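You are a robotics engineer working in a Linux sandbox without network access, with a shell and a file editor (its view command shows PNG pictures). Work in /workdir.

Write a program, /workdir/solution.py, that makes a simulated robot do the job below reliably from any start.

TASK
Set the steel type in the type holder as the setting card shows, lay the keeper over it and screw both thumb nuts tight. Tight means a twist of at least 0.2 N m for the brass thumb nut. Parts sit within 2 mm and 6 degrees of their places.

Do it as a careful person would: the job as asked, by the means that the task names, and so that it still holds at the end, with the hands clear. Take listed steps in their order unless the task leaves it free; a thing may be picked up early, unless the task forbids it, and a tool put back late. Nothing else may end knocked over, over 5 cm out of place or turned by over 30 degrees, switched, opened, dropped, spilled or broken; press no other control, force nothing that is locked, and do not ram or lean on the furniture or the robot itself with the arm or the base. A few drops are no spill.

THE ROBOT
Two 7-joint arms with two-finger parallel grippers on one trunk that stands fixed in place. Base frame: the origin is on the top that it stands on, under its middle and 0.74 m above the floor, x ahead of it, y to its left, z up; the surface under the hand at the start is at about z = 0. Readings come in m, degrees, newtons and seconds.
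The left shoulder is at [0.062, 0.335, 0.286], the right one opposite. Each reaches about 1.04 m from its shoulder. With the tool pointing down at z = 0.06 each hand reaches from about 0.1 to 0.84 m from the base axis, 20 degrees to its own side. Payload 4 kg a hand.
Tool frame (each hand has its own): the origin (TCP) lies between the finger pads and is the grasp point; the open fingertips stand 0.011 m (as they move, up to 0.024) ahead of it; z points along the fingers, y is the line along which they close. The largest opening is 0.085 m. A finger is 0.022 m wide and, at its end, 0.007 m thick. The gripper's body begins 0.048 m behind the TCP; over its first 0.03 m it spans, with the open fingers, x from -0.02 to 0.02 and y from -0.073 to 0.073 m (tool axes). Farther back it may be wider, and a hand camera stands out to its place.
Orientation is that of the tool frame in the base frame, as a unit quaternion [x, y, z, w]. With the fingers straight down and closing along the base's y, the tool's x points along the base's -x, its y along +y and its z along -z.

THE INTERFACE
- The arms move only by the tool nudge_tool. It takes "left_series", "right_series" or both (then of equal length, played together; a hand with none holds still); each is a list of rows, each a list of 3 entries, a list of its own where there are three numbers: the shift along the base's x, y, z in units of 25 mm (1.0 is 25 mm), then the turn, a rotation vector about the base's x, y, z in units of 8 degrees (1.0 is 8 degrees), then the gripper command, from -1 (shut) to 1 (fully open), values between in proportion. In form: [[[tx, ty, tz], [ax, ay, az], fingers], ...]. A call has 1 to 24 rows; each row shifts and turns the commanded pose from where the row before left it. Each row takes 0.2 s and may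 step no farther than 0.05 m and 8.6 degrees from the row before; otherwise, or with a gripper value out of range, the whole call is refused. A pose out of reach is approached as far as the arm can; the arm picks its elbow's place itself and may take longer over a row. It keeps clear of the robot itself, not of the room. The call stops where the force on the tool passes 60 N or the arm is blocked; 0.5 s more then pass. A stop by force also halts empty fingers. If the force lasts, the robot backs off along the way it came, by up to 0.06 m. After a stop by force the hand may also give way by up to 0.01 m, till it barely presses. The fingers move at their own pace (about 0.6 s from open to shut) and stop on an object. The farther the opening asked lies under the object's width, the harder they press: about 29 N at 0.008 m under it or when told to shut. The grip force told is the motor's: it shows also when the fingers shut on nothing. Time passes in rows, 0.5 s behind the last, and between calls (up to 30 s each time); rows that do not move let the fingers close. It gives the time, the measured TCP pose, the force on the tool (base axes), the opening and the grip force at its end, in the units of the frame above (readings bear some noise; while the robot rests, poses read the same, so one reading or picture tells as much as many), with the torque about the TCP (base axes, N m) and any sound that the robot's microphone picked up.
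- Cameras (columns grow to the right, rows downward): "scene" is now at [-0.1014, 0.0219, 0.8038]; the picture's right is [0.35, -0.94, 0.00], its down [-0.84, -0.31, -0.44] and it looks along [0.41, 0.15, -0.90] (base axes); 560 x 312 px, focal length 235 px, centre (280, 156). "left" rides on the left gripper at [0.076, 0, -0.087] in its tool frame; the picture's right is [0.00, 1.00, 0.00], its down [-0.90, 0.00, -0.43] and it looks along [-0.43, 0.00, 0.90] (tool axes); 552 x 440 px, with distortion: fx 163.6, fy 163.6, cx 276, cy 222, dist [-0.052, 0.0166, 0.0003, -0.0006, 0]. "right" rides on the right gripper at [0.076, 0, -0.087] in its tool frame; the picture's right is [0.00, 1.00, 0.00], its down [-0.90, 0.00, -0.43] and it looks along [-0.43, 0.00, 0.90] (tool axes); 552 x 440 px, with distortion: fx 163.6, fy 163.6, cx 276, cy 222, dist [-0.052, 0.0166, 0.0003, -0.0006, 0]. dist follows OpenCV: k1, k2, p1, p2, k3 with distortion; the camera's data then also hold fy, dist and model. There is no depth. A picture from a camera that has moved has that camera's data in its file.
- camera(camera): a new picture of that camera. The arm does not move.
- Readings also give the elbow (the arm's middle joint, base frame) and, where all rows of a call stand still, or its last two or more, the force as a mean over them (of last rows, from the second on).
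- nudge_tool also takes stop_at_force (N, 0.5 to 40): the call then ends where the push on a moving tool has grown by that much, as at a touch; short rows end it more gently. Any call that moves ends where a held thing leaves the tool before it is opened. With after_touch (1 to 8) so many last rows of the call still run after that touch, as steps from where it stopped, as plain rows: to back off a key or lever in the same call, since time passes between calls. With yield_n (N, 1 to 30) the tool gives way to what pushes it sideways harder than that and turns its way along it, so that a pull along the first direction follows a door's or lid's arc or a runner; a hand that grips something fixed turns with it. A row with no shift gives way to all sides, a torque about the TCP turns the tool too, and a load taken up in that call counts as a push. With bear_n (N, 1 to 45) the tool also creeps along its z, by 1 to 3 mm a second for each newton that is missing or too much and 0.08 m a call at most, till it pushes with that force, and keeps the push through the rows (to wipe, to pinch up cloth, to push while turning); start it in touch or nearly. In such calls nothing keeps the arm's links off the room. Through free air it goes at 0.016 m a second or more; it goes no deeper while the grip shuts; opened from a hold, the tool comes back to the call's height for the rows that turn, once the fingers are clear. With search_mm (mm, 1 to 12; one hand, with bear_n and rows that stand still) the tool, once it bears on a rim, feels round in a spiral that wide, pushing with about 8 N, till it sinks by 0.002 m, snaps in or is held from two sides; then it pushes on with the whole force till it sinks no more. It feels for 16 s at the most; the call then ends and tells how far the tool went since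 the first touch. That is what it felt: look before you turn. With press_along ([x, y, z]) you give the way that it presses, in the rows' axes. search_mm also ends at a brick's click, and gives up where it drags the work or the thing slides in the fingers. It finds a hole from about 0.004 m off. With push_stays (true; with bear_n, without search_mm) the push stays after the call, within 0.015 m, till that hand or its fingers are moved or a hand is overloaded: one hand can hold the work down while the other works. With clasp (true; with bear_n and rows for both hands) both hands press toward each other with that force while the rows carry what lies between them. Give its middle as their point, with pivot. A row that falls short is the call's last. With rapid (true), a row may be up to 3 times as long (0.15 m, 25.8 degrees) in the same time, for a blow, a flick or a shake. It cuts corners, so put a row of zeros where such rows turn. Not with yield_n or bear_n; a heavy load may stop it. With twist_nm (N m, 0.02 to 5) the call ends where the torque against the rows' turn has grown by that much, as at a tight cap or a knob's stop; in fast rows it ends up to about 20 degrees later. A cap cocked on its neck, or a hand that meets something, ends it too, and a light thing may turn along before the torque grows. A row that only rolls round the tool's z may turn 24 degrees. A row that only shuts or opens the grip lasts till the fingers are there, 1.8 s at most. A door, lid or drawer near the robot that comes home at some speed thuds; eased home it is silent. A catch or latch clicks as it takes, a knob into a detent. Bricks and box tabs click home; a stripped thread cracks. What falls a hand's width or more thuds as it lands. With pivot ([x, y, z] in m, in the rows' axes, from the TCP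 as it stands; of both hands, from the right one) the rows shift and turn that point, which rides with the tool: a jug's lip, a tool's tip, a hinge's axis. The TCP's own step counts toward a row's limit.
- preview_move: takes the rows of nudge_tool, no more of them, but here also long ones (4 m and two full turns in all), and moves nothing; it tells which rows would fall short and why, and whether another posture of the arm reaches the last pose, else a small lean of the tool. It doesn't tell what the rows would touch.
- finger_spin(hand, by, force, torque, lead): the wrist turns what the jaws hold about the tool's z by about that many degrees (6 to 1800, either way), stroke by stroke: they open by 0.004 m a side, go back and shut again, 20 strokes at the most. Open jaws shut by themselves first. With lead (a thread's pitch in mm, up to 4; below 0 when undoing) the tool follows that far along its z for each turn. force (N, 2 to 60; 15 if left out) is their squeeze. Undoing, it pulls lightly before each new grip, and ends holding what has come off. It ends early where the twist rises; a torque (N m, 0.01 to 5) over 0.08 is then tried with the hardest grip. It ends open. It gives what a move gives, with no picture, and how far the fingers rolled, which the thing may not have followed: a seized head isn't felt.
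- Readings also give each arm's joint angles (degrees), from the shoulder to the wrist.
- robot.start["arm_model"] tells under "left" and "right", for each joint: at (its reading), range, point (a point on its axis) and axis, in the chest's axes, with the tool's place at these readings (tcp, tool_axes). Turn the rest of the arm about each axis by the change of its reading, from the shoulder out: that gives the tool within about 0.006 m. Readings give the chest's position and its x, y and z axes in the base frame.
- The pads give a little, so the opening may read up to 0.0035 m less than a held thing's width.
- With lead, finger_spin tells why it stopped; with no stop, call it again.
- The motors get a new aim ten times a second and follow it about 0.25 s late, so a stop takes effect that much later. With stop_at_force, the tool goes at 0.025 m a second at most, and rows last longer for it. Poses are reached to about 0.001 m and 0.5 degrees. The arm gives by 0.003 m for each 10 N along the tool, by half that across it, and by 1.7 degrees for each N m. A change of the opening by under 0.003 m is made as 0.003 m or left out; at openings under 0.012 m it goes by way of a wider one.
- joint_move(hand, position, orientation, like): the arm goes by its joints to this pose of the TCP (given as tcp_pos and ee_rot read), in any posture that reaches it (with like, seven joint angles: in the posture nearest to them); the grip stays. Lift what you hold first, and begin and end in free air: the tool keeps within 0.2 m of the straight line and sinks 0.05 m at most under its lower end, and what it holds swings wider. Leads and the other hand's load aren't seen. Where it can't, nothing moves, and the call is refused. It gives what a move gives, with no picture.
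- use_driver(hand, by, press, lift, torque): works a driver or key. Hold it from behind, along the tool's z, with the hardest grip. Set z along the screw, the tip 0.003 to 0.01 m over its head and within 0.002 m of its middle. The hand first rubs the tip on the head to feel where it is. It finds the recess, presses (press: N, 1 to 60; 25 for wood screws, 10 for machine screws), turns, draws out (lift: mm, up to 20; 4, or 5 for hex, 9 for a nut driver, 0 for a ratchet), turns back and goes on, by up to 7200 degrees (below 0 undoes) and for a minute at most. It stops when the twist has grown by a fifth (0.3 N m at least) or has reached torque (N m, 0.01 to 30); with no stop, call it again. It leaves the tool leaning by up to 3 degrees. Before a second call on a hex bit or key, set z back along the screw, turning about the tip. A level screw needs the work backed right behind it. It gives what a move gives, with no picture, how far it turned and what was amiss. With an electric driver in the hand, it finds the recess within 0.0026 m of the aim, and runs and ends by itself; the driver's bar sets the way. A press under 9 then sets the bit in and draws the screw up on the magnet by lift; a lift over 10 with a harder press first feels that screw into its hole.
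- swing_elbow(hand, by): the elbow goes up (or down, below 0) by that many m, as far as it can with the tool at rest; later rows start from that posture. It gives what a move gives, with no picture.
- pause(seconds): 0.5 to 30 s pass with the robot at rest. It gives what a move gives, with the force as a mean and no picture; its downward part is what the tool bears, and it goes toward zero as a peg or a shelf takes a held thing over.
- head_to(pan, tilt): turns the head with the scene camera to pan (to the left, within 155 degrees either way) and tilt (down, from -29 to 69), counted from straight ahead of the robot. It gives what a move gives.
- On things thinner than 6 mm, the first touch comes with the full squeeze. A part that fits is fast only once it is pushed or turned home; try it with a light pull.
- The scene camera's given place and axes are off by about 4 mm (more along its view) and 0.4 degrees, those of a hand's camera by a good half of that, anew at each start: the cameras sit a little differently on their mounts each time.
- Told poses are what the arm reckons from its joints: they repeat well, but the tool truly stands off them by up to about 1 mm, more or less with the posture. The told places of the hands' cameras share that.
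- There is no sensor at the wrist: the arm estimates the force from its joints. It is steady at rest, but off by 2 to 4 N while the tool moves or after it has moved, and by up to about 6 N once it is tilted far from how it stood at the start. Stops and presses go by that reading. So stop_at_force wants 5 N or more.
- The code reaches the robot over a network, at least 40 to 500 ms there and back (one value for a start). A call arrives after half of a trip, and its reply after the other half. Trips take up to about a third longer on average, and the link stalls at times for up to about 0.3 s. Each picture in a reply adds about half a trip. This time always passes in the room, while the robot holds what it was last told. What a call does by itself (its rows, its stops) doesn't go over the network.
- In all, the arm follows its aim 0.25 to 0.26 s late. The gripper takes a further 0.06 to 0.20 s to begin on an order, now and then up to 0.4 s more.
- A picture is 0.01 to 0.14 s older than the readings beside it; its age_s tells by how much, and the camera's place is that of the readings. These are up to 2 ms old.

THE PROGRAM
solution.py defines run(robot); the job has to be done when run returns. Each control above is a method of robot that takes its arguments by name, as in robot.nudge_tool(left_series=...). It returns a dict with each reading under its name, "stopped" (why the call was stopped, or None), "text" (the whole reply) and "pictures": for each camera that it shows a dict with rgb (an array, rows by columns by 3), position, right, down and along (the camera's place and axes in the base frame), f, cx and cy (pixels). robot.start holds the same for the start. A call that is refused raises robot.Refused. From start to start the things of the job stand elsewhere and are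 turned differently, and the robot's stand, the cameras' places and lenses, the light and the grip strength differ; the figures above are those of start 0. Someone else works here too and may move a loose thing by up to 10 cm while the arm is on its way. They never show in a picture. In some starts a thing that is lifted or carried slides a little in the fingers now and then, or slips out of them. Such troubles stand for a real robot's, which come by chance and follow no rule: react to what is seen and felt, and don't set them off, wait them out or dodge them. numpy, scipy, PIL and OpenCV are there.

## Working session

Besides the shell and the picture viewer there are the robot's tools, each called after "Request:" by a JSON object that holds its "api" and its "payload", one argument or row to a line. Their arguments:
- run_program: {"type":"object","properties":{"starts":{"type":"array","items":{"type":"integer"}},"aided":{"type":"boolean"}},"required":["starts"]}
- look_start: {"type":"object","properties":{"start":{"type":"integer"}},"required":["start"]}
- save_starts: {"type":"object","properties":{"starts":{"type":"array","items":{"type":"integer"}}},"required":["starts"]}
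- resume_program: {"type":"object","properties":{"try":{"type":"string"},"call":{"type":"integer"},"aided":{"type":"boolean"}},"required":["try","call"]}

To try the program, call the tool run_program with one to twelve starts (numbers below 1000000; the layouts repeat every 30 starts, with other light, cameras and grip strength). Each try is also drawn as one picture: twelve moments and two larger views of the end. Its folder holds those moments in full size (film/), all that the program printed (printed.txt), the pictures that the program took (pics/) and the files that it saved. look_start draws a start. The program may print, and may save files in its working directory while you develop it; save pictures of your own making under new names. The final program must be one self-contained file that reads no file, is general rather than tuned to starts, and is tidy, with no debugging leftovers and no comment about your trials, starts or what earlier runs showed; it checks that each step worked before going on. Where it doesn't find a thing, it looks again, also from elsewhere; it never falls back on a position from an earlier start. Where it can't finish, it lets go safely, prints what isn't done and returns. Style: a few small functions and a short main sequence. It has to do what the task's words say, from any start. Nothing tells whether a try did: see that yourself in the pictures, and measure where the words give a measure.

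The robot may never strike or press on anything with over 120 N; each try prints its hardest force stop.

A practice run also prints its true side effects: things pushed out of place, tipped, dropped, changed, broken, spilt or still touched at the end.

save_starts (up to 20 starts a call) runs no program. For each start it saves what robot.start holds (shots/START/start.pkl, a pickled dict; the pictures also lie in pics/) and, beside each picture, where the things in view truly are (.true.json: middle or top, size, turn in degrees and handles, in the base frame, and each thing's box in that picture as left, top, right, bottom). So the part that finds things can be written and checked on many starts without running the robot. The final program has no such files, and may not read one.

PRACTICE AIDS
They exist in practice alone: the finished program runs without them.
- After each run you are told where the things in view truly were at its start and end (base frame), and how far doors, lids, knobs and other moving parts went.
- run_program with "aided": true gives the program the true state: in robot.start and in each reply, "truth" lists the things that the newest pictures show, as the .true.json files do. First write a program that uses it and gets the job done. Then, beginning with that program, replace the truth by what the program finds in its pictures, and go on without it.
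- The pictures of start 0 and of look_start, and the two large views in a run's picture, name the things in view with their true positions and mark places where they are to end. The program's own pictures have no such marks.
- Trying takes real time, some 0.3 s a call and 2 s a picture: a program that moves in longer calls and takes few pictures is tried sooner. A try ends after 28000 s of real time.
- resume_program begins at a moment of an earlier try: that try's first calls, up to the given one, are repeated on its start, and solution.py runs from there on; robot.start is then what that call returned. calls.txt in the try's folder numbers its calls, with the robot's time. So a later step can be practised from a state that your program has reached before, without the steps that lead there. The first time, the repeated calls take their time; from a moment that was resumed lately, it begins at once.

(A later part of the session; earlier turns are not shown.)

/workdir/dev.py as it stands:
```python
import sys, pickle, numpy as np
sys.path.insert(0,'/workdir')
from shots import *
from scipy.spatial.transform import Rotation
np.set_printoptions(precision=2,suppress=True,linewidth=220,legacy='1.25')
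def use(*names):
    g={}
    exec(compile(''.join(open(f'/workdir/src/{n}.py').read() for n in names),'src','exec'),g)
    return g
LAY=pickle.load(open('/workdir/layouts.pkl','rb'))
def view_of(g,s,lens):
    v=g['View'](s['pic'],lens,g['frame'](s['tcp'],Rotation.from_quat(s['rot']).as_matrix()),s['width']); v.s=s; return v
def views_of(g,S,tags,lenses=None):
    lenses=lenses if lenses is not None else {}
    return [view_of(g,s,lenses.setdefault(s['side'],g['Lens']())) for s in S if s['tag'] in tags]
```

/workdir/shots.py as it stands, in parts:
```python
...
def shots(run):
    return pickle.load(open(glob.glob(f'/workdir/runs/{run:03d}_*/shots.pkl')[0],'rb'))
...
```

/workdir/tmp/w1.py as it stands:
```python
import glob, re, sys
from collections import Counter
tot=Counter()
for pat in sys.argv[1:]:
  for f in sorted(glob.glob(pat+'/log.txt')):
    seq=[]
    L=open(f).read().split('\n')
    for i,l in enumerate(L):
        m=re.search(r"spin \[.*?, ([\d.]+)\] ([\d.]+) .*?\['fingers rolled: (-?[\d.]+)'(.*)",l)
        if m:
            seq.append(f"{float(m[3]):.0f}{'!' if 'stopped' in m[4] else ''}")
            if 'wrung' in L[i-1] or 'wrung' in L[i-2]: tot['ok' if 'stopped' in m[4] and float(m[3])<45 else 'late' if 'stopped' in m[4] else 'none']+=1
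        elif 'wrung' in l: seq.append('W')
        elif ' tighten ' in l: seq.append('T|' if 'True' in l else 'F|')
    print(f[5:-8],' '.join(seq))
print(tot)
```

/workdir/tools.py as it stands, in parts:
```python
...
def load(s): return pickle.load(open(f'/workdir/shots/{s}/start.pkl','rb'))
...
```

Request:
{"api": "run_program", "payload": {
  "starts": [312,333,183,341,328,313],
  "aided": true
}}

```text
start 312: the program ran to its end; ended at 1966 s after 753 calls; force stops 0; side effects: none; picture: runs/067_start312/film.png
truly, at the start (base frame, m): figure seven type middle [0.176, 0.42, 0.025], turned -55.0 degrees; dash type middle [0.212, 0.367, 0.025], turned -55.0 degrees; letter k type middle [0.231, 0.341, 0.025], turned -55.0 degrees; figure two type middle [0.234, 0.441, 0.025], turned -55.0 degrees; letter p type middle [0.271, 0.388, 0.025], turned -55.0 degrees; figure three type middle [0.158, -0.122, 0.025], turned -73.0 degrees; figure five type middle [0.167, -0.153, 0.025], turned -73.0 degrees; letter l type middle [0.176, -0.183, 0.025], turned -73.0 degrees; figure seven type middle [0.21, -0.089, 0.025], turned -73.0 degrees; figure four type middle [0.229, -0.151, 0.025], turned -73.0 degrees; type keeper middle [0.395, 0.151, 0.02], turned -103.0 degrees; brass thumb nut middle [0.305, 0.199, 0.008], turned -79.0 degrees; brass thumb nut middle [0.289, -0.115, 0.008], turned -89.0 degrees; setting card middle [0.592, 0.328, 0.133], turned -89.0 degrees; figure one type middle [0.253, 0.415, 0.025], turned -55.0 degrees; type block middle [0.228, 0.398, 0.008], turned -55.0 degrees
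truly, at the end (base frame, m): figure seven type middle [0.246, 0.186, 0.027], turned -90.0 degrees; dash type middle [0.246, 0.122, 0.027], turned -90.0 degrees; letter k type middle [0.246, 0.202, 0.027], turned -90.0 degrees; figure two type middle [0.246, 0.138, 0.027], turned -90.0 degrees; letter p type middle [0.245, 0.058, 0.027], turned -90.0 degrees; figure three type middle [0.246, 0.17, 0.027], turned -90.0 degrees; figure five type middle [0.246, 0.154, 0.027], turned -90.0 degrees; letter l type middle [0.246, 0.074, 0.027], turned -90.0 degrees; figure seven type middle [0.246, 0.105, 0.027], turned -90.0 degrees; figure four type middle [0.245, 0.09, 0.027], turned -90.0 degrees; type keeper middle [0.246, 0.13, 0.039], turned -90.0 degrees; brass thumb nut middle [0.246, 0.236, 0.049], turned 55.0 degrees; brass thumb nut middle [0.245, 0.024, 0.049], turned 29.0 degrees; outer plate middle [0.212, -0.807, 0.02], turned -90.0 degrees; push-on clip middle [0.267, -0.807, 0.019], turned -90.0 degrees; outer plate middle [0.322, -0.807, 0.02], turned -90.0 degrees
The fingers slip on a thumb nut below 0.25 N m, so its twist could not be measured.
The fingers slip on a thumb nut below 0.25 N m, so its twist could not be measured.

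start 333: the program ran to its end; ended at 2317 s after 1021 calls; force stops 0; side effects: none; picture: runs/067_start333/film.png
truly, at the start (base frame, m): figure seven type middle [0.116, 0.115, 0.025], turned -86.0 degrees; dash type middle [0.121, 0.052, 0.025], turned -86.0 degrees; letter k type middle [0.123, 0.02, 0.025], turned -86.0 degrees; figure two type middle [0.177, 0.103, 0.025], turned -86.0 degrees; letter p type middle [0.181, 0.039, 0.025], turned -86.0 degrees; figure three type middle [0.193, -0.494, 0.025], turned -88.0 degrees; figure five type middle [0.194, -0.526, 0.025], turned -88.0 degrees; letter l type middle [0.195, -0.558, 0.025], turned -88.0 degrees; figure seven type middle [0.252, -0.476, 0.025], turned -88.0 degrees; figure four type middle [0.254, -0.54, 0.025], turned -88.0 degrees; type keeper middle [0.279, -0.194, 0.02], turned -79.0 degrees; brass thumb nut middle [0.284, -0.019, 0.008], turned -111.0 degrees; brass thumb nut middle [0.321, -0.351, 0.008], turned -121.0 degrees; setting card middle [0.508, -0.058, 0.133], turned -101.0 degrees; keeper rest middle [0.279, -0.194, 0.009], turned -79.0 degrees; figure one type middle [0.179, 0.071, 0.025], turned -86.0 degrees
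truly, at the end (base frame, m): figure seven type middle [0.194, -0.242, 0.027], turned -90.0 degrees; dash type middle [0.194, -0.226, 0.027], turned -90.0 degrees; figure two type middle [0.194, -0.21, 0.027], turned -90.0 degrees; letter p type middle [0.194, -0.29, 0.027], turned -90.0 degrees; letter l type middle [0.194, -0.274, 0.027], turned -90.0 degrees; figure four type middle [0.194, -0.258, 0.027], turned -90.0 degrees; type keeper middle [0.194, -0.218, 0.039], turned -90.0 degrees; brass thumb nut middle [0.194, -0.112, 0.049], turned -87.0 degrees; brass thumb nut middle [0.194, -0.324, 0.049], turned 20.0 degrees; letter f type middle [0.253, -0.508, 0.025], turned -88.0 degrees; type block middle [0.223, -0.509, 0.008], turned -88.0 degrees; letter r type middle [0.192, -0.462, 0.025], turned -88.0 degrees; type holder leaflet middle [0.49, -0.573, 0.133], turned -98.0 degrees
The fingers slip on a thumb nut below 0.25 N m, so its twist could not be measured.

start 183: the program ran to its end; ended at 2358 s after 984 calls; force stops 0; side effects: none; picture: runs/067_start183/film.png
truly, at the start (base frame, m): figure seven type middle [0.116, 0.115, 0.025], turned -86.0 degrees; dash type middle [0.121, 0.052, 0.025], turned -86.0 degrees; letter k type middle [0.123, 0.02, 0.025], turned -86.0 degrees; figure two type middle [0.177, 0.103, 0.025], turned -86.0 degrees; letter p type middle [0.181, 0.039, 0.025], turned -86.0 degrees; figure three type middle [0.193, -0.494, 0.025], turned -88.0 degrees; figure five type middle [0.194, -0.526, 0.025], turned -88.0 degrees; letter l type middle [0.195, -0.558, 0.025], turned -88.0 degrees; figure seven type middle [0.252, -0.476, 0.025], turned -88.0 degrees; figure four type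 middle [0.254, -0.54, 0.025], turned -88.0 degrees; type keeper middle [0.279, -0.194, 0.02], turned -79.0 degrees; brass thumb nut middle [0.284, -0.019, 0.008], turned -111.0 degrees; brass thumb nut middle [0.321, -0.351, 0.008], turned -121.0 degrees; type holder leaflet middle [0.49, -0.573, 0.133], turned -98.0 degrees; setting card middle [0.508, -0.058, 0.133], turned -101.0 degrees; letter f type middle [0.253, -0.508, 0.025], turned -88.0 degrees
truly, at the end (base frame, m): dash type middle [0.195, -0.228, 0.027], turned -90.0 degrees; figure two type middle [0.195, -0.212, 0.027], turned -90.0 degrees; letter p type middle [0.194, -0.292, 0.027], turned -90.0 degrees; letter l type middle [0.195, -0.276, 0.027], turned -90.0 degrees; figure seven type middle [0.195, -0.244, 0.027], turned -90.0 degrees; figure four type middle [0.195, -0.26, 0.027], turned -90.0 degrees; type keeper middle [0.195, -0.22, 0.039], turned -90.0 degrees; brass thumb nut middle [0.194, -0.326, 0.049], turned 3.0 degrees; brass thumb nut middle [0.196, -0.114, 0.049], turned -45.0 degrees; letter f type middle [0.253, -0.508, 0.025], turned -88.0 degrees; type block middle [0.223, -0.509, 0.008], turned -88.0 degrees; letter r type middle [0.192, -0.462, 0.025], turned -88.0 degrees; type holder leaflet middle [0.49, -0.573, 0.133], turned -98.0 degrees
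The fingers slip on a thumb nut below 0.25 N m, so its twist could not be measured.
The fingers slip on a thumb nut below 0.25 N m, so its twist could not be measured.

start 341: the program ran to its end; ended at 1906 s after 643 calls; force stops 0; side effects: none; picture: runs/067_start341/film.png
truly, at the start (base frame, m): figure seven type middle [0.216, 0.573, 0.025], turned -106.0 degrees; dash type middle [0.198, 0.512, 0.025], turned -106.0 degrees; letter k type middle [0.189, 0.481, 0.025], turned -106.0 degrees; figure two type middle [0.269, 0.541, 0.025], turned -106.0 degrees; letter p type middle [0.251, 0.48, 0.025], turned -106.0 degrees; figure three type middle [0.187, -0.005, 0.025], turned -108.0 degrees; figure five type middle [0.177, -0.035, 0.025], turned -108.0 degrees; letter l type middle [0.167, -0.066, 0.025], turned -108.0 degrees; figure seven type middle [0.249, -0.008, 0.025], turned -108.0 degrees; figure four type middle [0.229, -0.069, 0.025], turned -108.0 degrees; type keeper middle [0.328, 0.216, 0.02], turned -80.0 degrees; brass thumb nut middle [0.289, 0.388, 0.008], turned -56.0 degrees; brass thumb nut middle [0.325, 0.03, 0.008], turned -107.0 degrees; type holder leaflet middle [0.527, -0.122, 0.133], turned -96.0 degrees; setting card middle [0.526, 0.351, 0.133], turned -92.0 degrees; letter f type middle [0.239, -0.039, 0.025], turned -108.0 degrees
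truly, at the end (base frame, m): figure seven type middle [0.248, 0.285, 0.027], turned -91.0 degrees; dash type middle [0.247, 0.221, 0.027], turned -91.0 degrees; letter k type middle [0.249, 0.301, 0.027], turned -91.0 degrees; figure two type middle [0.248, 0.237, 0.027], turned -91.0 degrees; letter p type middle [0.246, 0.157, 0.027], turned -91.0 degrees; figure three type middle [0.248, 0.269, 0.027], turned -91.0 degrees; figure five type middle [0.248, 0.253, 0.027], turned -91.0 degrees; letter l type middle [0.246, 0.173, 0.027], turned -91.0 degrees; figure seven type middle [0.247, 0.205, 0.027], turned -91.0 degrees; figure four type middle [0.247, 0.189, 0.027], turned -91.0 degrees; type keeper middle [0.247, 0.228, 0.039], turned -91.0 degrees; brass thumb nut middle [0.246, 0.123, 0.049], turned -63.0 degrees; brass thumb nut middle [0.249, 0.335, 0.049], turned -58.0 degrees; outer plate middle [0.212, -0.707, 0.02], turned -90.0 degrees; inner plate middle [0.212, -0.813, 0.02], turned -90.0 degrees; push-on clip middle [0.267, -0.707, 0.019], turned -90.0 degrees
The fingers slip on a thumb nut below 0.25 N m, so its twist could not be measured.
The fingers slip on a thumb nut below 0.25 N m, so its twist could not be measured.

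start 328: the program ran to its end; ended at 1614 s after 655 calls; force stops 0; side effects: none; picture: runs/067_start328/film.png
truly, at the start (base frame, m): figure seven type middle [0.181, 0.435, 0.025], turned -76.0 degrees; dash type middle [0.196, 0.373, 0.025], turned -76.0 degrees; letter k type middle [0.204, 0.342, 0.025], turned -76.0 degrees; figure two type middle [0.243, 0.434, 0.025], turned -76.0 degrees; letter p type middle [0.258, 0.372, 0.025], turned -76.0 degrees; figure three type middle [0.174, -0.056, 0.025], turned -71.0 degrees; figure five type middle [0.184, -0.086, 0.025], turned -71.0 degrees; letter l type middle [0.194, -0.116, 0.025], turned -71.0 degrees; figure seven type middle [0.225, -0.021, 0.025], turned -71.0 degrees; figure four type middle [0.246, -0.082, 0.025], turned -71.0 degrees; type keeper middle [0.395, 0.171, 0.02], turned -91.0 degrees; brass thumb nut middle [0.35, 0.401, 0.008], turned -106.0 degrees; brass thumb nut middle [0.327, -0.005, 0.008], turned -116.0 degrees; letter f type middle [0.236, -0.052, 0.025], turned -71.0 degrees; keeper rest middle [0.395, 0.171, 0.009], turned -91.0 degrees; type holder middle [0.295, 0.18, 0.027], turned -90.0 degrees
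truly, at the end (base frame, m): letter p type middle [0.296, 0.103, 0.027], turned -91.0 degrees; letter l type middle [0.296, 0.118, 0.027], turned -91.0 degrees; figure four type middle [0.297, 0.135, 0.027], turned -91.0 degrees; type keeper middle [0.297, 0.175, 0.039], turned -91.0 degrees; brass thumb nut middle [0.296, 0.069, 0.049], turned -149.0 degrees; brass thumb nut middle [0.298, 0.281, 0.049], turned -85.0 degrees; outer plate middle [0.262, -0.757, 0.02], turned -90.0 degrees; push-on clip middle [0.317, -0.757, 0.019], turned -90.0 degrees; inner plate middle [0.262, -0.863, 0.02], turned -90.0 degrees; inner plate middle [0.317, -0.863, 0.02], turned -90.0 degrees; outer plate middle [0.372, -0.757, 0.02], turned -90.0 degrees; plate board middle [0.345, -0.81, 0.011], turned -90.0 degrees; inner plate middle [0.372, -0.863, 0.02], turned -90.0 degrees; push-on clip middle [0.427, -0.757, 0.019], turned -90.0 degrees; nylon roller middle [0.375, -0.965, 0.008], turned -90.0 degrees; letter e type middle [0.189, 0.404, 0.025], turned -76.0 degrees

start 313: the program ran to its end; ended at 2400 s after 1301 calls; force stops 0; side effects: none; picture: runs/067_start313/film.png
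truly, at the start (base frame, m): figure seven type middle [0.252, 0.161, 0.025], turned -89.0 degrees; dash type middle [0.253, 0.097, 0.025], turned -89.0 degrees; letter k type middle [0.253, 0.065, 0.025], turned -89.0 degrees; figure two type middle [0.312, 0.146, 0.025], turned -89.0 degrees; letter p type middle [0.313, 0.082, 0.025], turned -89.0 degrees; figure three type middle [0.241, -0.39, 0.025], turned -92.0 degrees; figure five type middle [0.24, -0.422, 0.025], turned -92.0 degrees; letter l type middle [0.239, -0.454, 0.025], turned -92.0 degrees; figure seven type middle [0.302, -0.377, 0.025], turned -92.0 degrees; figure four type middle [0.299, -0.441, 0.025], turned -92.0 degrees; type keeper middle [0.364, -0.19, 0.02], turned -113.0 degrees; brass thumb nut middle [0.334, -0.031, 0.008], turned -107.0 degrees; brass thumb nut middle [0.363, -0.377, 0.008], turned -98.0 degrees; setting card middle [0.56, -0.035, 0.133], turned -90.0 degrees; type holder leaflet middle [0.508, -0.555, 0.133], turned -86.0 degrees; keeper rest middle [0.364, -0.19, 0.009], turned -113.0 degrees
truly, at the end (base frame, m): figure seven type middle [0.245, -0.194, 0.027], turned -90.0 degrees; dash type middle [0.245, -0.178, 0.027], turned -90.0 degrees; letter p type middle [0.245, -0.242, 0.027], turned -90.0 degrees; letter l type middle [0.245, -0.226, 0.027], turned -90.0 degrees; figure four type middle [0.245, -0.21, 0.027], turned -90.0 degrees; type keeper middle [0.245, -0.17, 0.039], turned -90.0 degrees; brass thumb nut middle [0.334, -0.031, 0.008], turned -107.0 degrees; brass thumb nut middle [0.396, -0.381, 0.013], turned -90.0 degrees; type holder leaflet middle [0.514, -0.554, 0.133], turned -87.0 degrees
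Stopped: no hand can take the nut to its place. Not done: screwing the thumb nuts tight.
```

```bash
cd /workdir; python3 tmp/w1.py 'runs/067_*'; grep -E "ran down|wrung|tighten" runs/067_*/log.txt | sed 's/runs.067_start//; s/.log.txt:[^]]*\]//' | cut -c1-150
```

```text
067_start183 1030 900 233! 17! 0! 720 W 720 W 720 W 720 W 30 0! 1! T| 870 900 384! 1! 0! 690 W 720 W 720 W 720 W 30 1! 2! T|
067_start312 990 900 270! 1! 1! 720 W 720 W 720 W 720 W 30 0! 0! T| 1010 900 258! 0! 0! 720 W 720 W 720 W 700 W 30 1! 2! T|
067_start313 
067_start328 980 900 270! 0! 0! 720 W 720 W 680 W 720 W 19! 1! T| 1030 900 218! 18! 0! 720 W 372 W 0 W 0 W 0 0 T|
067_start333 1020 890 245! 0! 0! 720 W 513 W 0 W 0 W 0 0 T| 870 900 399! 2! 1! 720 W 720 W 720 W 720 W 30 1! 2! T|
067_start341 960 910 270! 0! 1! 670 W 720 W 720 W 720 W 1! 30 0! 0! T| 1000 900 244! 0! 13! 690 W 720 W 720 W 720 W 19! 30 0! 1! T|
Counter({'none': 37, 'ok': 3})
183   ran down True 71.1 NUT -36 at [195.0, -114.0, 49.0] off [-0.9, 0.1, -22.1] holder [([195.0, -220.0], -90.0)]
183   wrung NUT -39 at [195.0, -114.0, 49.0] off [-0.9, 0.0, -23.9] holder [([195.0, -220.0], -90.0)]
183   wrung NUT -41 at [196.0, -114.0, 49.0] off [0.5, -0.3, -25.2] holder [([195.0, -220.0], -90.0)]
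183   wrung NUT -43 at [196.0, -114.0, 49.0] off [-0.3, 0.1, -27.3] holder [([195.0, -220.0], -90.0)]
183   wrung NUT -46 at [196.0, -114.0, 49.0] off [-0.2, -0.2, -29.0] holder [([195.0, -220.0], -90.0)]
183   tighten True NUT -46 at [196.0, -114.0, 49.0] off [-0.2, -0.3, -28.7] holder [([195.0, -220.0], -90.0)]
183   ran down True 66.9 NUT 15 at [195.0, -326.0, 49.0] off [-0.5, -0.4, -17.9] holder [([195.0, -220.0], -90.0)]
183   wrung NUT 10 at [195.0, -326.0, 49.0] off [0.1, -2.9, -17.9] holder [([195.0, -220.0], -90.0)]
183   wrung NUT 7 at [194.0, -326.0, 49.0] off [-0.5, -0.1, -17.4] holder [([195.0, -220.0], -90.0)]
183   wrung NUT 5 at [194.0, -326.0, 49.0] off [-1.5, 0.2, -17.2] holder [([195.0, -220.0], -90.0)]
183   wrung NUT 3 at [194.0, -326.0, 49.0] off [-0.4, -0.5, -16.3] holder [([195.0, -220.0], -90.0)]
183   tighten True NUT 3 at [194.0, -326.0, 49.0] off [-0.2, -1.6, -16.9] holder [([195.0, -220.0], -90.0)]
312   ran down True 70.9 NUT 65 at [245.0, 236.0, 49.0] off [-0.5, 0.6, -21.9] holder [([245.0, 130.0], -90.0)]
312   wrung NUT 62 at [246.0, 236.0, 49.0] off [0.6, 1.0, -21.7] holder [([245.0, 130.0], -90.0)]
312   wrung NUT 59 at [246.0, 236.0, 49.0] off [0.6, 0.8, -23.0] holder [([245.0, 130.0], -90.0)]
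312   wrung NUT 57 at [246.0, 236.0, 49.0] off [0.5, 0.9, -22.9] holder [([246.0, 130.0], -90.0)]
312   wrung NUT 55 at [246.0, 236.0, 49.0] off [-0.8, -0.2, -24.1] holder [([246.0, 130.0], -90.0)]
312   tighten True NUT 55 at [246.0, 236.0, 49.0] off [0.2, 0.5, -24.0] holder [([246.0, 130.0], -90.0)]
312   ran down True 72.1 NUT 38 at [245.0, 24.0, 49.0] off [0.3, 0.9, -23.1] holder [([246.0, 130.0], -90.0)]
312   wrung NUT 35 at [245.0, 24.0, 49.0] off [-1.3, 0.6, -24.3] holder [([246.0, 130.0], -90.0)]
312   wrung NUT 33 at [245.0, 24.0, 49.0] off [-1.1, 1.1, -24.6] holder [([246.0, 130.0], -90.0)]
312   wrung NUT 31 at [245.0, 24.0, 49.0] off [-1.2, 0.8, -24.8] holder [([246.0, 130.0], -90.0)]
312   wrung NUT 29 at [245.0, 24.0, 49.0] off [-0.2, 1.5, -25.3] holder [([246.0, 130.0], -90.0)]
312   tighten True NUT 29 at [245.0, 24.0, 49.0] off [-0.7, 1.2, -25.6] holder [([246.0, 130.0], -90.0)]
328   ran down True 70.0 NUT -69 at [298.0, 281.0, 49.0] off [0.9, 1.2, -21.0] holder [([297.0, 175.0], -90.0)]
328   wrung NUT -76 at [298.0, 281.0, 49.0] off [-0.6, 0.2, -20.5] holder [([297.0, 175.0], -90.0)]
328   wrung NUT -79 at [298.0, 281.0, 49.0] off [-0.5, 0.3, -20.6] holder [([297.0, 175.0], -90.0)]
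328   wrung NUT -82 at [298.0, 281.0, 49.0] off [0.0, -0.5, -20.5] holder [([297.0, 175.0], -91.0)]
328   wrung NUT -85 at [298.0, 281.0, 49.0] off [0.0, 0.7, -20.0] holder [([297.0, 175.0], -91.0)]
328   tighten True NUT -85 at [298.0, 281.0, 49.0] off [0.9, -1.6, -18.2] holder [([297.0, 175.0], -91.0)]
328   ran down True 71.6 NUT -140 at [295.0, 69.0, 49.0] off [-0.6, -1.1, -22.6] holder [([297.0, 175.0], -91.0)]
328   wrung NUT -147 at [295.0, 69.0, 49.0] off [-1.2, 0.2, -27.0] holder [([297.0, 175.0], -91.0)]
328   wrung NUT -149 at [296.0, 69.0, 49.0] off [1.3, -0.6, -32.3] holder [([297.0, 175.0], -91.0)]
328   wrung NUT -149 at [296.0, 69.0, 49.0] off [1.3, -0.6, -32.3] holder [([297.0, 175.0], -91.0)]
328   wrung NUT -149 at [296.0, 69.0, 49.0] off [1.3, -0.6, -32.3] holder [([297.0, 175.0], -91.0)]
328   tighten True NUT -149 at [296.0, 69.0, 49.0] off [1.3, -0.6, -32.3] holder [([297.0, 175.0], -91.0)]
333   ran down True 71.7 NUT -82 at [194.0, -113.0, 49.0] off [-0.3, -1.2, -22.7] holder [([195.0, -219.0], -90.0)]
333   wrung NUT -85 at [194.0, -113.0, 49.0] off [0.2, -0.5, -26.3] holder [([194.0, -219.0], -90.0)]
333   wrung NUT -87 at [193.0, -113.0, 49.0] off [-1.6, -0.7, -31.8] holder [([194.0, -219.0], -90.0)]
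333   wrung NUT -87 at [193.0, -113.0, 49.0] off [-1.6, -0.6, -31.8] holder [([194.0, -219.0], -90.0)]
333   wrung NUT -87 at [193.0, -113.0, 49.0] off [-1.6, -0.6, -31.8] holder [([194.0, -219.0], -90.0)]
333   tighten True NUT -87 at [193.0, -113.0, 49.0] off [-1.6, -0.7, -31.8] holder [([194.0, -219.0], -90.0)]
333   ran down True 70.8 NUT 33 at [195.0, -324.0, 49.0] off [-0.4, -0.2, -21.8] holder [([194.0, -218.0], -90.0)]
333   wrung NUT 27 at [194.0, -324.0, 49.0] off [-0.8, -0.6, -21.3] holder [([194.0, -218.0], -90.0)]
333   wrung NUT 24 at [194.0, -324.0, 49.0] off [-0.7, -0.7, -21.1] holder [([194.0, -218.0], -90.0)]
333   wrung NUT 22 at [194.0, -324.0, 49.0] off [-1.4, 0.1, -20.7] holder [([194.0, -218.0], -90.0)]
333   wrung NUT 20 at [194.0, -324.0, 49.0] off [-0.5, 0.2, -20.4] holder [([194.0, -218.0], -90.0)]
333   tighten True NUT 20 at [194.0, -324.0, 49.0] off [-0.8, 0.0, -20.7] holder [([194.0, -218.0], -90.0)]
341   ran down True 67.2 NUT -40 at [249.0, 335.0, 49.0] off [1.0, 0.7, -18.2] holder [([247.0, 229.0], -91.0)]
341   wrung NUT -47 at [249.0, 335.0, 49.0] off [0.2, -0.9, -17.4] holder [([247.0, 229.0], -91.0)]
341   wrung NUT -51 at [249.0, 335.0, 49.0] off [0.0, 0.4, -17.2] holder [([247.0, 229.0], -91.0)]
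341   wrung NUT -56 at [249.0, 335.0, 49.0] off [0.1, -0.5, -16.5] holder [([247.0, 229.0], -91.0)]
341   wrung NUT -59 at [249.0, 335.0, 49.0] off [-0.2, -0.1, -16.5] holder [([247.0, 229.0], -91.0)]
341   tighten True NUT -59 at [249.0, 335.0, 49.0] off [-0.6, 0.3, -17.5] holder [([247.0, 229.0], -91.0)]
341   ran down True 70.0 NUT -49 at [245.0, 123.0, 49.0] off [-0.3, 0.2, -21.0] holder [([247.0, 229.0], -91.0)]
341   wrung NUT -54 at [245.0, 123.0, 49.0] off [-0.3, 0.0, -22.4] holder [([247.0, 229.0], -91.0)]
341   wrung NUT -58 at [245.0, 123.0, 49.0] off [-0.3, 0.0, -23.5] holder [([247.0, 229.0], -91.0)]
341   wrung NUT -60 at [245.0, 123.0, 49.0] off [-0.5, -0.1, -23.3] holder [([247.0, 229.0], -91.0)]
341   wrung NUT -63 at [245.0, 123.0, 49.0] off [-0.8, -0.4, -23.8] holder [([247.0, 229.0], -91.0)]
341   tighten True NUT -63 at [246.0, 123.0, 49.0] off [0.5, -0.1, -23.4] holder [([247.0, 229.0], -91.0)]
```

```bash
cd /workdir && grep -E "stock|TROUBLE|SHORT|LOOKED|== call.*nut|STOP|put down|SOUND" runs/067_start313/log.txt | sed 's/array//g; s/  */ /g' | tail -70 | cut -c1-250
```

```text
[1407s 1420] == call 894 nut None
[1407s 1424] == call 894 nut None
[1407s 1424] TROUBLE no hand can take the nut to its place call 894
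[1488s 1490] LOOKED FOR nut [397.6, -380.7, 1.4] tilt 0.0 brass thumb nut err [1.6, 0.3, -4.6] yaw 168.4 tilt 151
[1488s 1490] == call 929 nut None
[1488s 1502] == call 929 nut None
[1488s 1505] == call 929 nut None
[1488s 1509] == call 929 nut None
[1488s 1509] TROUBLE no hand can take the nut to its place call 929
[1571s 1562] SHORT right try_travel views rows 1 pose [ 0.32 -0.31 0.1 44.93 -7.63] q [ -21.2 16. -22. 140.9 0.5 19.2 -135.3] elbow [ 0.16 -0.38 0.69] []
[1578s 1576] LOOKED FOR nut [397.5, -380.8, 1.5] tilt 0.0 brass thumb nut err [1.5, 0.2, -4.5] yaw -66.1 tilt 151
[1578s 1577] == call 970 nut None
[1578s 1589] == call 970 nut None
[1578s 1592] == call 970 nut None
[1578s 1596] == call 970 nut None
[1578s 1596] TROUBLE no hand can take the nut to its place call 970
[1658s 1657] LOOKED FOR nut [397.6, -381.1, 1.3] tilt 0.0 brass thumb nut err [1.6, -0.1, -4.7] yaw 27.9 tilt 151
[1658s 1657] == call 1007 nut None
[1658s 1670] == call 1007 nut None
[1658s 1673] == call 1007 nut None
[1658s 1676] == call 1007 nut None
[1658s 1676] TROUBLE no hand can take the nut to its place call 1007
[1748s 1743] LOOKED FOR nut [397.9, -380.7, 0.0] tilt 0.0 brass thumb nut err [1.9, 0.3, -5.0] yaw -11.1 tilt 155
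[1748s 1743] == call 1045 nut None
[1748s 1757] == call 1045 nut None
[1748s 1760] == call 1045 nut None
[1748s 1764] == call 1045 nut None
[1748s 1764] TROUBLE no hand can take the nut to its place call 1045
[1834s 1828] LOOKED FOR nut [397.2, -380.9, 1.0] tilt 0.0 brass thumb nut err [1.2, 0.1, -4.0] yaw 146.5 tilt 155
[1834s 1829] == call 1080 nut None
[1834s 1841] == call 1080 nut None
[1834s 1844] == call 1080 nut None
[1834s 1848] == call 1080 nut None
[1834s 1848] TROUBLE no hand can take the nut to its place call 1080
[1919s 1910] LOOKED FOR nut [397.7, -380.7, 0.1] tilt 0.0 brass thumb nut err [1.7, 0.3, -4.9] yaw -152.5 tilt 155
[1919s 1911] == call 1115 nut None
[1919s 1923] == call 1115 nut None
[1919s 1926] == call 1115 nut None
[1919s 1930] == call 1115 nut None
[1919s 1930] TROUBLE no hand can take the nut to its place call 1115
[2004s 1994] LOOKED FOR nut [397.5, -381.2, 0.3] tilt 0.0 brass thumb nut err [1.5, -0.2, -4.7] yaw 35.0 tilt 155
[2004s 1994] == call 1151 nut None
[2004s 2006] == call 1151 nut None
[2004s 2009] == call 1151 nut None
[2004s 2012] == call 1151 nut None
[2004s 2012] TROUBLE no hand can take the nut to its place call 1151
[2088s 2078] LOOKED FOR nut [397.5, -380.9, 0.5] tilt 0.0 brass thumb nut err [1.5, 0.1, -4.5] yaw 136.1 tilt 155
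[2088s 2078] == call 1188 nut None
[2088s 2091] == call 1188 nut None
[2088s 2094] == call 1188 nut None
[2088s 2097] == call 1188 nut None
[2088s 2097] TROUBLE no hand can take the nut to its place call 1188
[2178s 2168] LOOKED FOR nut [397.9, -381.1, 0.0] tilt 0.0 brass thumb nut err [1.9, -0.1, -5.0] yaw -91.9 tilt 155
[2178s 2168] == call 1225 nut None
[2178s 2182] == call 1225 nut None
[2178s 2185] == call 1225 nut None
[2178s 2189] == call 1225 nut None
[2178s 2189] TROUBLE no hand can take the nut to its place call 1225
[2271s 2261] LOOKED FOR nut [397.2, -380.8, 0.3] tilt 0.0 brass thumb nut err [1.2, 0.2, -4.7] yaw 110.6 tilt 156
[2271s 2261] == call 1261 nut None
[2271s 2274] == call 1261 nut None
[2271s 2277] == call 1261 nut None
[2271s 2281] == call 1261 nut None
[2271s 2281] TROUBLE no hand can take the nut to its place call 1261
[2362s 2347] LOOKED FOR nut [404.7, -382.7, 6.8] tilt 60.0 brass thumb nut err [2.1, 0.1, -2.2] yaw 92.3 tilt 156
[2362s 2359] == call 1296 nut None
[2362s 2361] == call 1296 nut None
[2362s 2392] == call 1296 nut None
[2362s 2393] == call 1296 nut None
[2362s 2393] TROUBLE no hand can take the nut to its place call 1296
```

View /workdir/runs/067_start313/film.png

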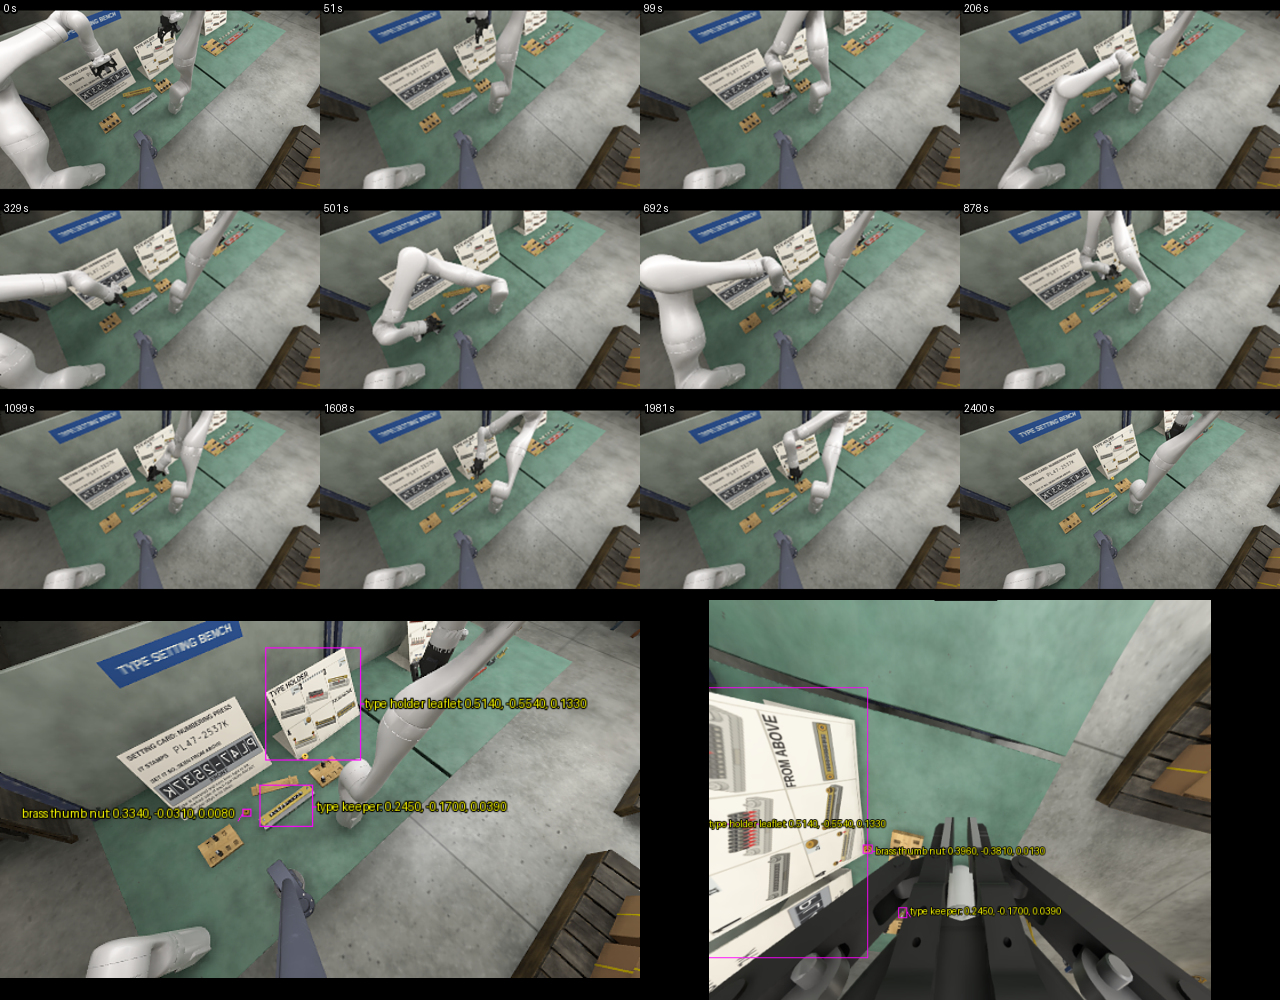

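```bash
cd /workdir && grep -nE "stock|TROUBLE|SHORT|LOOKED|== call.*nut|STOP|put down|SOUND|confirm|picked|refined|closely" runs/067_start313/log.txt | sed 's/array//g; s/  */ /g' | awk '/stock/ {print} /== call.*nut/ {f=1} f' | head -48 | cut -c1-270; grep -E "STOP" runs/067_start328/log.txt | tail -4 | cut -c1-200
```

```text
1:[60s 40] stock True [('holder', [242.0, -170.0], -90), ('keeper', [362.0, -190.0], -114), ('type block', [282.0, 114.0], -87), ('type block', [266.0, -410.0], -93), ('nut', [334.0, -30.0], 0), ('nut', [362.0, -382.0], 0)] ('card', [464.0, -34.0], -90)
224:[740s 719] == call 597 nut ('right', 'pick', ([ 0.36, -0.37, 0.03, -144. , 0. ]), 'place', ([ 0.24, -0.06, 0.08, -33.96, -0. ]), 'goal', [243.7, -62.5, 53.0], 'cost', 7, 'of', 162, 'q', [-36, 23, -35, 128, 23, 35, 20])
228:[742s 721] confirm ([1.9, -1.0, 0.0], 'brass thumb nut err [0.6, 1.3, -0.0] yaw 98.0 tilt 0') shot 80
229:[750s 727] picked w 0.0278
230:[752s 728] # 609 nudge_tool STOP stopped in row 5 (right hand): the held thing left the tool; the commanded pose is now the measured one
231:[752s 728] TROUBLE a part slipped out of the fingers call 609
237:[802s 777] refined [393.4, -383.8, 10.6] up [-0. 0. 1.] border [0.74] filled [0.74] views 5
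239:[802s 777] closely at [364.0, -375.6, 30.0] True shot 88
240:[802s 777] LOOKED FOR nut [394.4, -384.0, 3.5] tilt 0.0 brass thumb nut err [3.4, 1.0, -4.5] yaw 77.2 tilt 129
241:[802s 777] == call 644 nut None
242:[802s 790] == call 644 nut None
243:[802s 794] == call 644 nut None
244:[802s 797] == call 644 nut None
245:[802s 797] TROUBLE no hand can take the nut to its place call 644
251:[891s 868] refined [393.3, -383.9, 11.4] up [-0. -0. 1.] border [0.83] filled [0.95] views 5
253:[891s 868] closely at [394.4, -384.0, 11.5] True shot 95
254:[891s 868] LOOKED FOR nut [393.6, -383.6, 3.6] tilt 0.0 brass thumb nut err [2.6, 1.4, -4.4] yaw 149.0 tilt 129
255:[891s 868] == call 680 nut None
256:[891s 880] == call 680 nut None
257:[891s 883] == call 680 nut None
258:[891s 886] == call 680 nut None
259:[891s 886] TROUBLE no hand can take the nut to its place call 680
264:[971s 940] SHORT right try_travel views rows 25 pose [ 0.35 -0.24 0.08 51.08 -8.92] q [ 19.4 20.9 9.2 137.3 -31.2 17.7 -110.5] elbow [ 0.2 -0.29 0.68] []
266:[982s 959] refined [391.0, -384.5, 14.9] up [-0.37 0.63 -0.68] border [0.9] filled [0.95] views 5
267:[982s 959] closely at [393.6, -383.6, 11.6] True shot 102
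268:[982s 959] LOOKED FOR nut [385.3, -386.1, 20.7] tilt 132.7 brass thumb nut err [-0.0, 0.5, -0.7] yaw -149.4 tilt 129
269:[982s 970] == call 719 nut None
270:[982s 970] == call 719 nut None
271:[982s 1001] == call 719 nut None
272:[982s 1002] == call 719 nut None
273:[982s 1002] TROUBLE no hand can take the nut to its place call 719
279:[1071s 1069] refined [395.0, -383.9, 11.9] up [-0.68 -0.14 0.72] border [0.67] filled [0.44] views 5
280:[1071s 1069] closely at [391.0, -384.5, 15.3] True shot 109
281:[1071s 1069] LOOKED FOR nut [400.6, -384.2, 9.3] tilt 43.7 brass thumb nut err [4.0, 1.1, -0.9] yaw -116.1 tilt 129
282:[1071s 1081] == call 755 nut None
283:[1071s 1083] == call 755 nut None
284:[1071s 1086] == call 755 nut None
285:[1071s 1086] TROUBLE no hand can take the nut to its place call 755
291:[1154s 1151] refined [395.9, -381.8, 8.2] up [-0. 0. 1.] border [0.64] filled [0.92] views 5
293:[1154s 1151] closely at [395.0, -383.9, 15.1] True shot 116
294:[1154s 1151] LOOKED FOR nut [396.9, -381.4, 0.0] tilt 0.0 brass thumb nut err [0.9, -0.4, -6.0] yaw 13.5 tilt 151
295:[1154s 1151] == call 789 nut None
296:[1154s 1163] == call 789 nut None
297:[1154s 1166] == call 789 nut None
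298:[1154s 1170] == call 789 nut None
299:[1154s 1170] TROUBLE no hand can take the nut to its place call 789
305:[1239s 1241] refined [397.1, -380.8, 8.7] up [ 0. -0. 1.] border [0.8] filled [0.96] views 5
307:[1239s 1241] closely at [396.9, -381.4, 8.0] True shot 123
[1596s 1843]     # 643 finger_spin STOP the jaws are shut, and hold nothing
[1598s 1848]     # 645 finger_spin STOP the jaws are shut, and hold nothing
[1600s 1852]     # 647 finger_spin STOP the jaws are shut, and hold nothing
[1602s 1856]     # 648 finger_spin STOP the jaws are shut, and hold nothing
```

```bash
cd /workdir && cat > tmp/v313.py <<'EOF'
import pickle, numpy as np, cv2
S = pickle.load(open('/workdir/runs/067_start313/shots.pkl', 'rb'))
for i in range(103, 124):
    s = S[i]; L = [t for t in s['truth'] if 'leaflet' in t['name']]; N = [t for t in s['truth'] if 'thumb' in t['name'] and t['centre'][1] < -.3]
    print(i, s['call'], s['tag'], s['side'], np.round(s['pose'], 3).tolist(), L and (L[0]['centre'], L[0]['yaw']), N and (N[0]['centre'], N[0]['tilt']))
print(L)
ims = []
for i in (97, 98, 99, 100, 101, 119, 120, 121):
    s = S[i]; p = s['pic']; c = np.array([.394, -.383, .012]) - p['position']
    u, v = p['cx'] + p['f'] * (c @ p['right']) / (c @ p['along']), p['cy'] + p['f'] * (c @ p['down']) / (c @ p['along'])
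    ims.append(cv2.resize(cv2.getRectSubPix(np.ascontiguousarray(p['rgb'][..., ::-1]), (110, 110), (float(u), float(v))), None, fx=2.8, fy=2.8, interpolation=cv2.INTER_CUBIC))
cv2.imwrite('/workdir/tmp/v313.png', np.vstack([np.hstack(ims[:4]), np.hstack(ims[4:])]))
EOF
./py tmp/v313.py; cat off.py | head -40
```

```text
103 731 views/locate right [0.271, -0.471, 0.089, -90.0, 7.5] ([0.508, -0.555, 0.133], -86.0) ([0.391, -0.385, 0.016], 129)
104 736 views/look_round right [0.298, -0.36, 0.096, 165.0, -15.0] [] ([0.391, -0.385, 0.016], 129)
105 740 views/look_round right [0.374, -0.489, 0.096, 150.0, 0.0] ([0.508, -0.555, 0.133], -86.0) ([0.391, -0.385, 0.016], 129)
106 745 views/look_round right [0.488, -0.275, 0.163, 150.0, -15.0] ([0.508, -0.555, 0.133], -86.0) ([0.391, -0.385, 0.016], 129)
107 749 views/look_round right [0.335, -0.415, 0.085, -105.0, -37.5] ([0.508, -0.555, 0.133], -86.0) ([0.391, -0.385, 0.016], 129)
108 755 views/look_round right [0.356, -0.318, 0.1, 60.0, -37.5] [] ([0.391, -0.385, 0.016], 129)
109 763 views/locate right [0.321, -0.17, 0.106, -0.0, 0.0] [] ([0.391, -0.385, 0.016], 129)
110 767 views/locate right [0.27, -0.471, 0.089, -90.0, 7.5] ([0.508, -0.555, 0.133], -86.0) ([0.391, -0.385, 0.016], 129)
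111 772 views/look_round right [0.302, -0.359, 0.096, 165.0, -15.0] [] ([0.391, -0.385, 0.016], 129)
112 776 views/look_round right [0.315, -0.397, 0.086, 150.0, -22.5] [] ([0.391, -0.385, 0.016], 129)
113 780 views/look_round right [0.342, -0.352, 0.085, -165.0, -37.5] [] ([0.396, -0.381, 0.014], 151)
114 784 views/look_round right [0.324, -0.427, 0.086, -90.0, -30.0] ([0.513, -0.554, 0.133], -87.0) ([0.396, -0.381, 0.014], 151)
115 789 views/look_round right [0.338, -0.332, 0.085, 90.0, -37.5] [] ([0.396, -0.381, 0.014], 151)
116 796 views/locate right [0.321, -0.17, 0.106, -0.0, 0.0] [] ([0.396, -0.381, 0.014], 151)
117 800 views/locate right [0.271, -0.471, 0.089, -90.0, 7.5] ([0.513, -0.554, 0.133], -87.0) ([0.396, -0.381, 0.014], 151)
118 805 views/look_round right [0.304, -0.357, 0.089, 165.0, -15.0] [] ([0.396, -0.381, 0.014], 151)
119 810 views/look_round right [0.336, -0.363, 0.093, 180.0, 0.0] [] ([0.396, -0.381, 0.014], 151)
120 814 views/look_round right [0.371, -0.309, 0.093, 180.0, -30.0] [] ([0.396, -0.381, 0.014], 151)
121 819 views/look_round right [0.362, -0.418, 0.093, -75.0, -37.5] ([0.513, -0.554, 0.133], -87.0) ([0.396, -0.381, 0.014], 151)
122 824 views/look_round right [0.364, -0.325, 0.093, 75.0, -45.0] [] ([0.396, -0.381, 0.014], 151)
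123 831 views/locate right [0.322, -0.17, 0.106, -0.0, 0.0] [] ([0.396, -0.381, 0.014], 151)
[]
from dev import *
g=use('motion','camera','things','glyphs','bench','handling','rescue','job'); globals().update(g)
import time
class R:
    def __init__(s,n): s.start=load(n)
def mk(n):
    L=LAY[n]; b=Bench(R(n))
    b.holder=Thing(HOLDER,flat_frame(*L['holder'],0,-90)); b.keeper=Thing(KEEPER,flat_frame(*L['keeper'][:2],.018,L['keeper'][2]))
    b.blocks=[Thing(BLOCK,flat_frame(*L[k][:2],0,L[k][2])) for k in 'AB']; b.nuts=[Thing(NUT,flat_frame(*x[:2],0,-180)) for x in L['nuts']]
    cards=[flat_frame(c[1],c[2],0,c[3])@frame([0,-.0965,0]) for c in L['cards']]
    face=lattice(.46,.3,.01).reshape(-1,3)+[0,.15,0]
    for a in b.arms:
        if cards: a.boards=cKDTree(np.vstack([place_points(c@BOARD_FACE,face) for c in cards]))
    T=[Thing(TYPE,moved(k.where,s)) for k in b.blocks for s in SLOTS]
    b.line=[T[i] for i in (6,3,11,12,0,5,7,9,13,2)]; b.spare=[t for t in T if t not in b.line]
    return b,b.line
def mk2(n):
    b,line=mk(n)
    under = moved(b.keeper.where, -KEEPER_ON_REST * UP)
    b.rest = [Thing(REST_PLATE, under)] + [Thing(REST_BAR, moved(under, [x, 0, 0])) for x in (-0.07, 0.07)]
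    pts=[place_points(t.where, voxels(t.shape.size,.005).reshape(-1,3)) for t in b.things+b.rest]
    edge=lattice(*AREA,.005).reshape(-1,3)+MIDDLE
    b.clutter=np.vstack(pts+[edge[(edge[:,0]>.6)|(edge[:,0]<.12)]])
    return b,line
```

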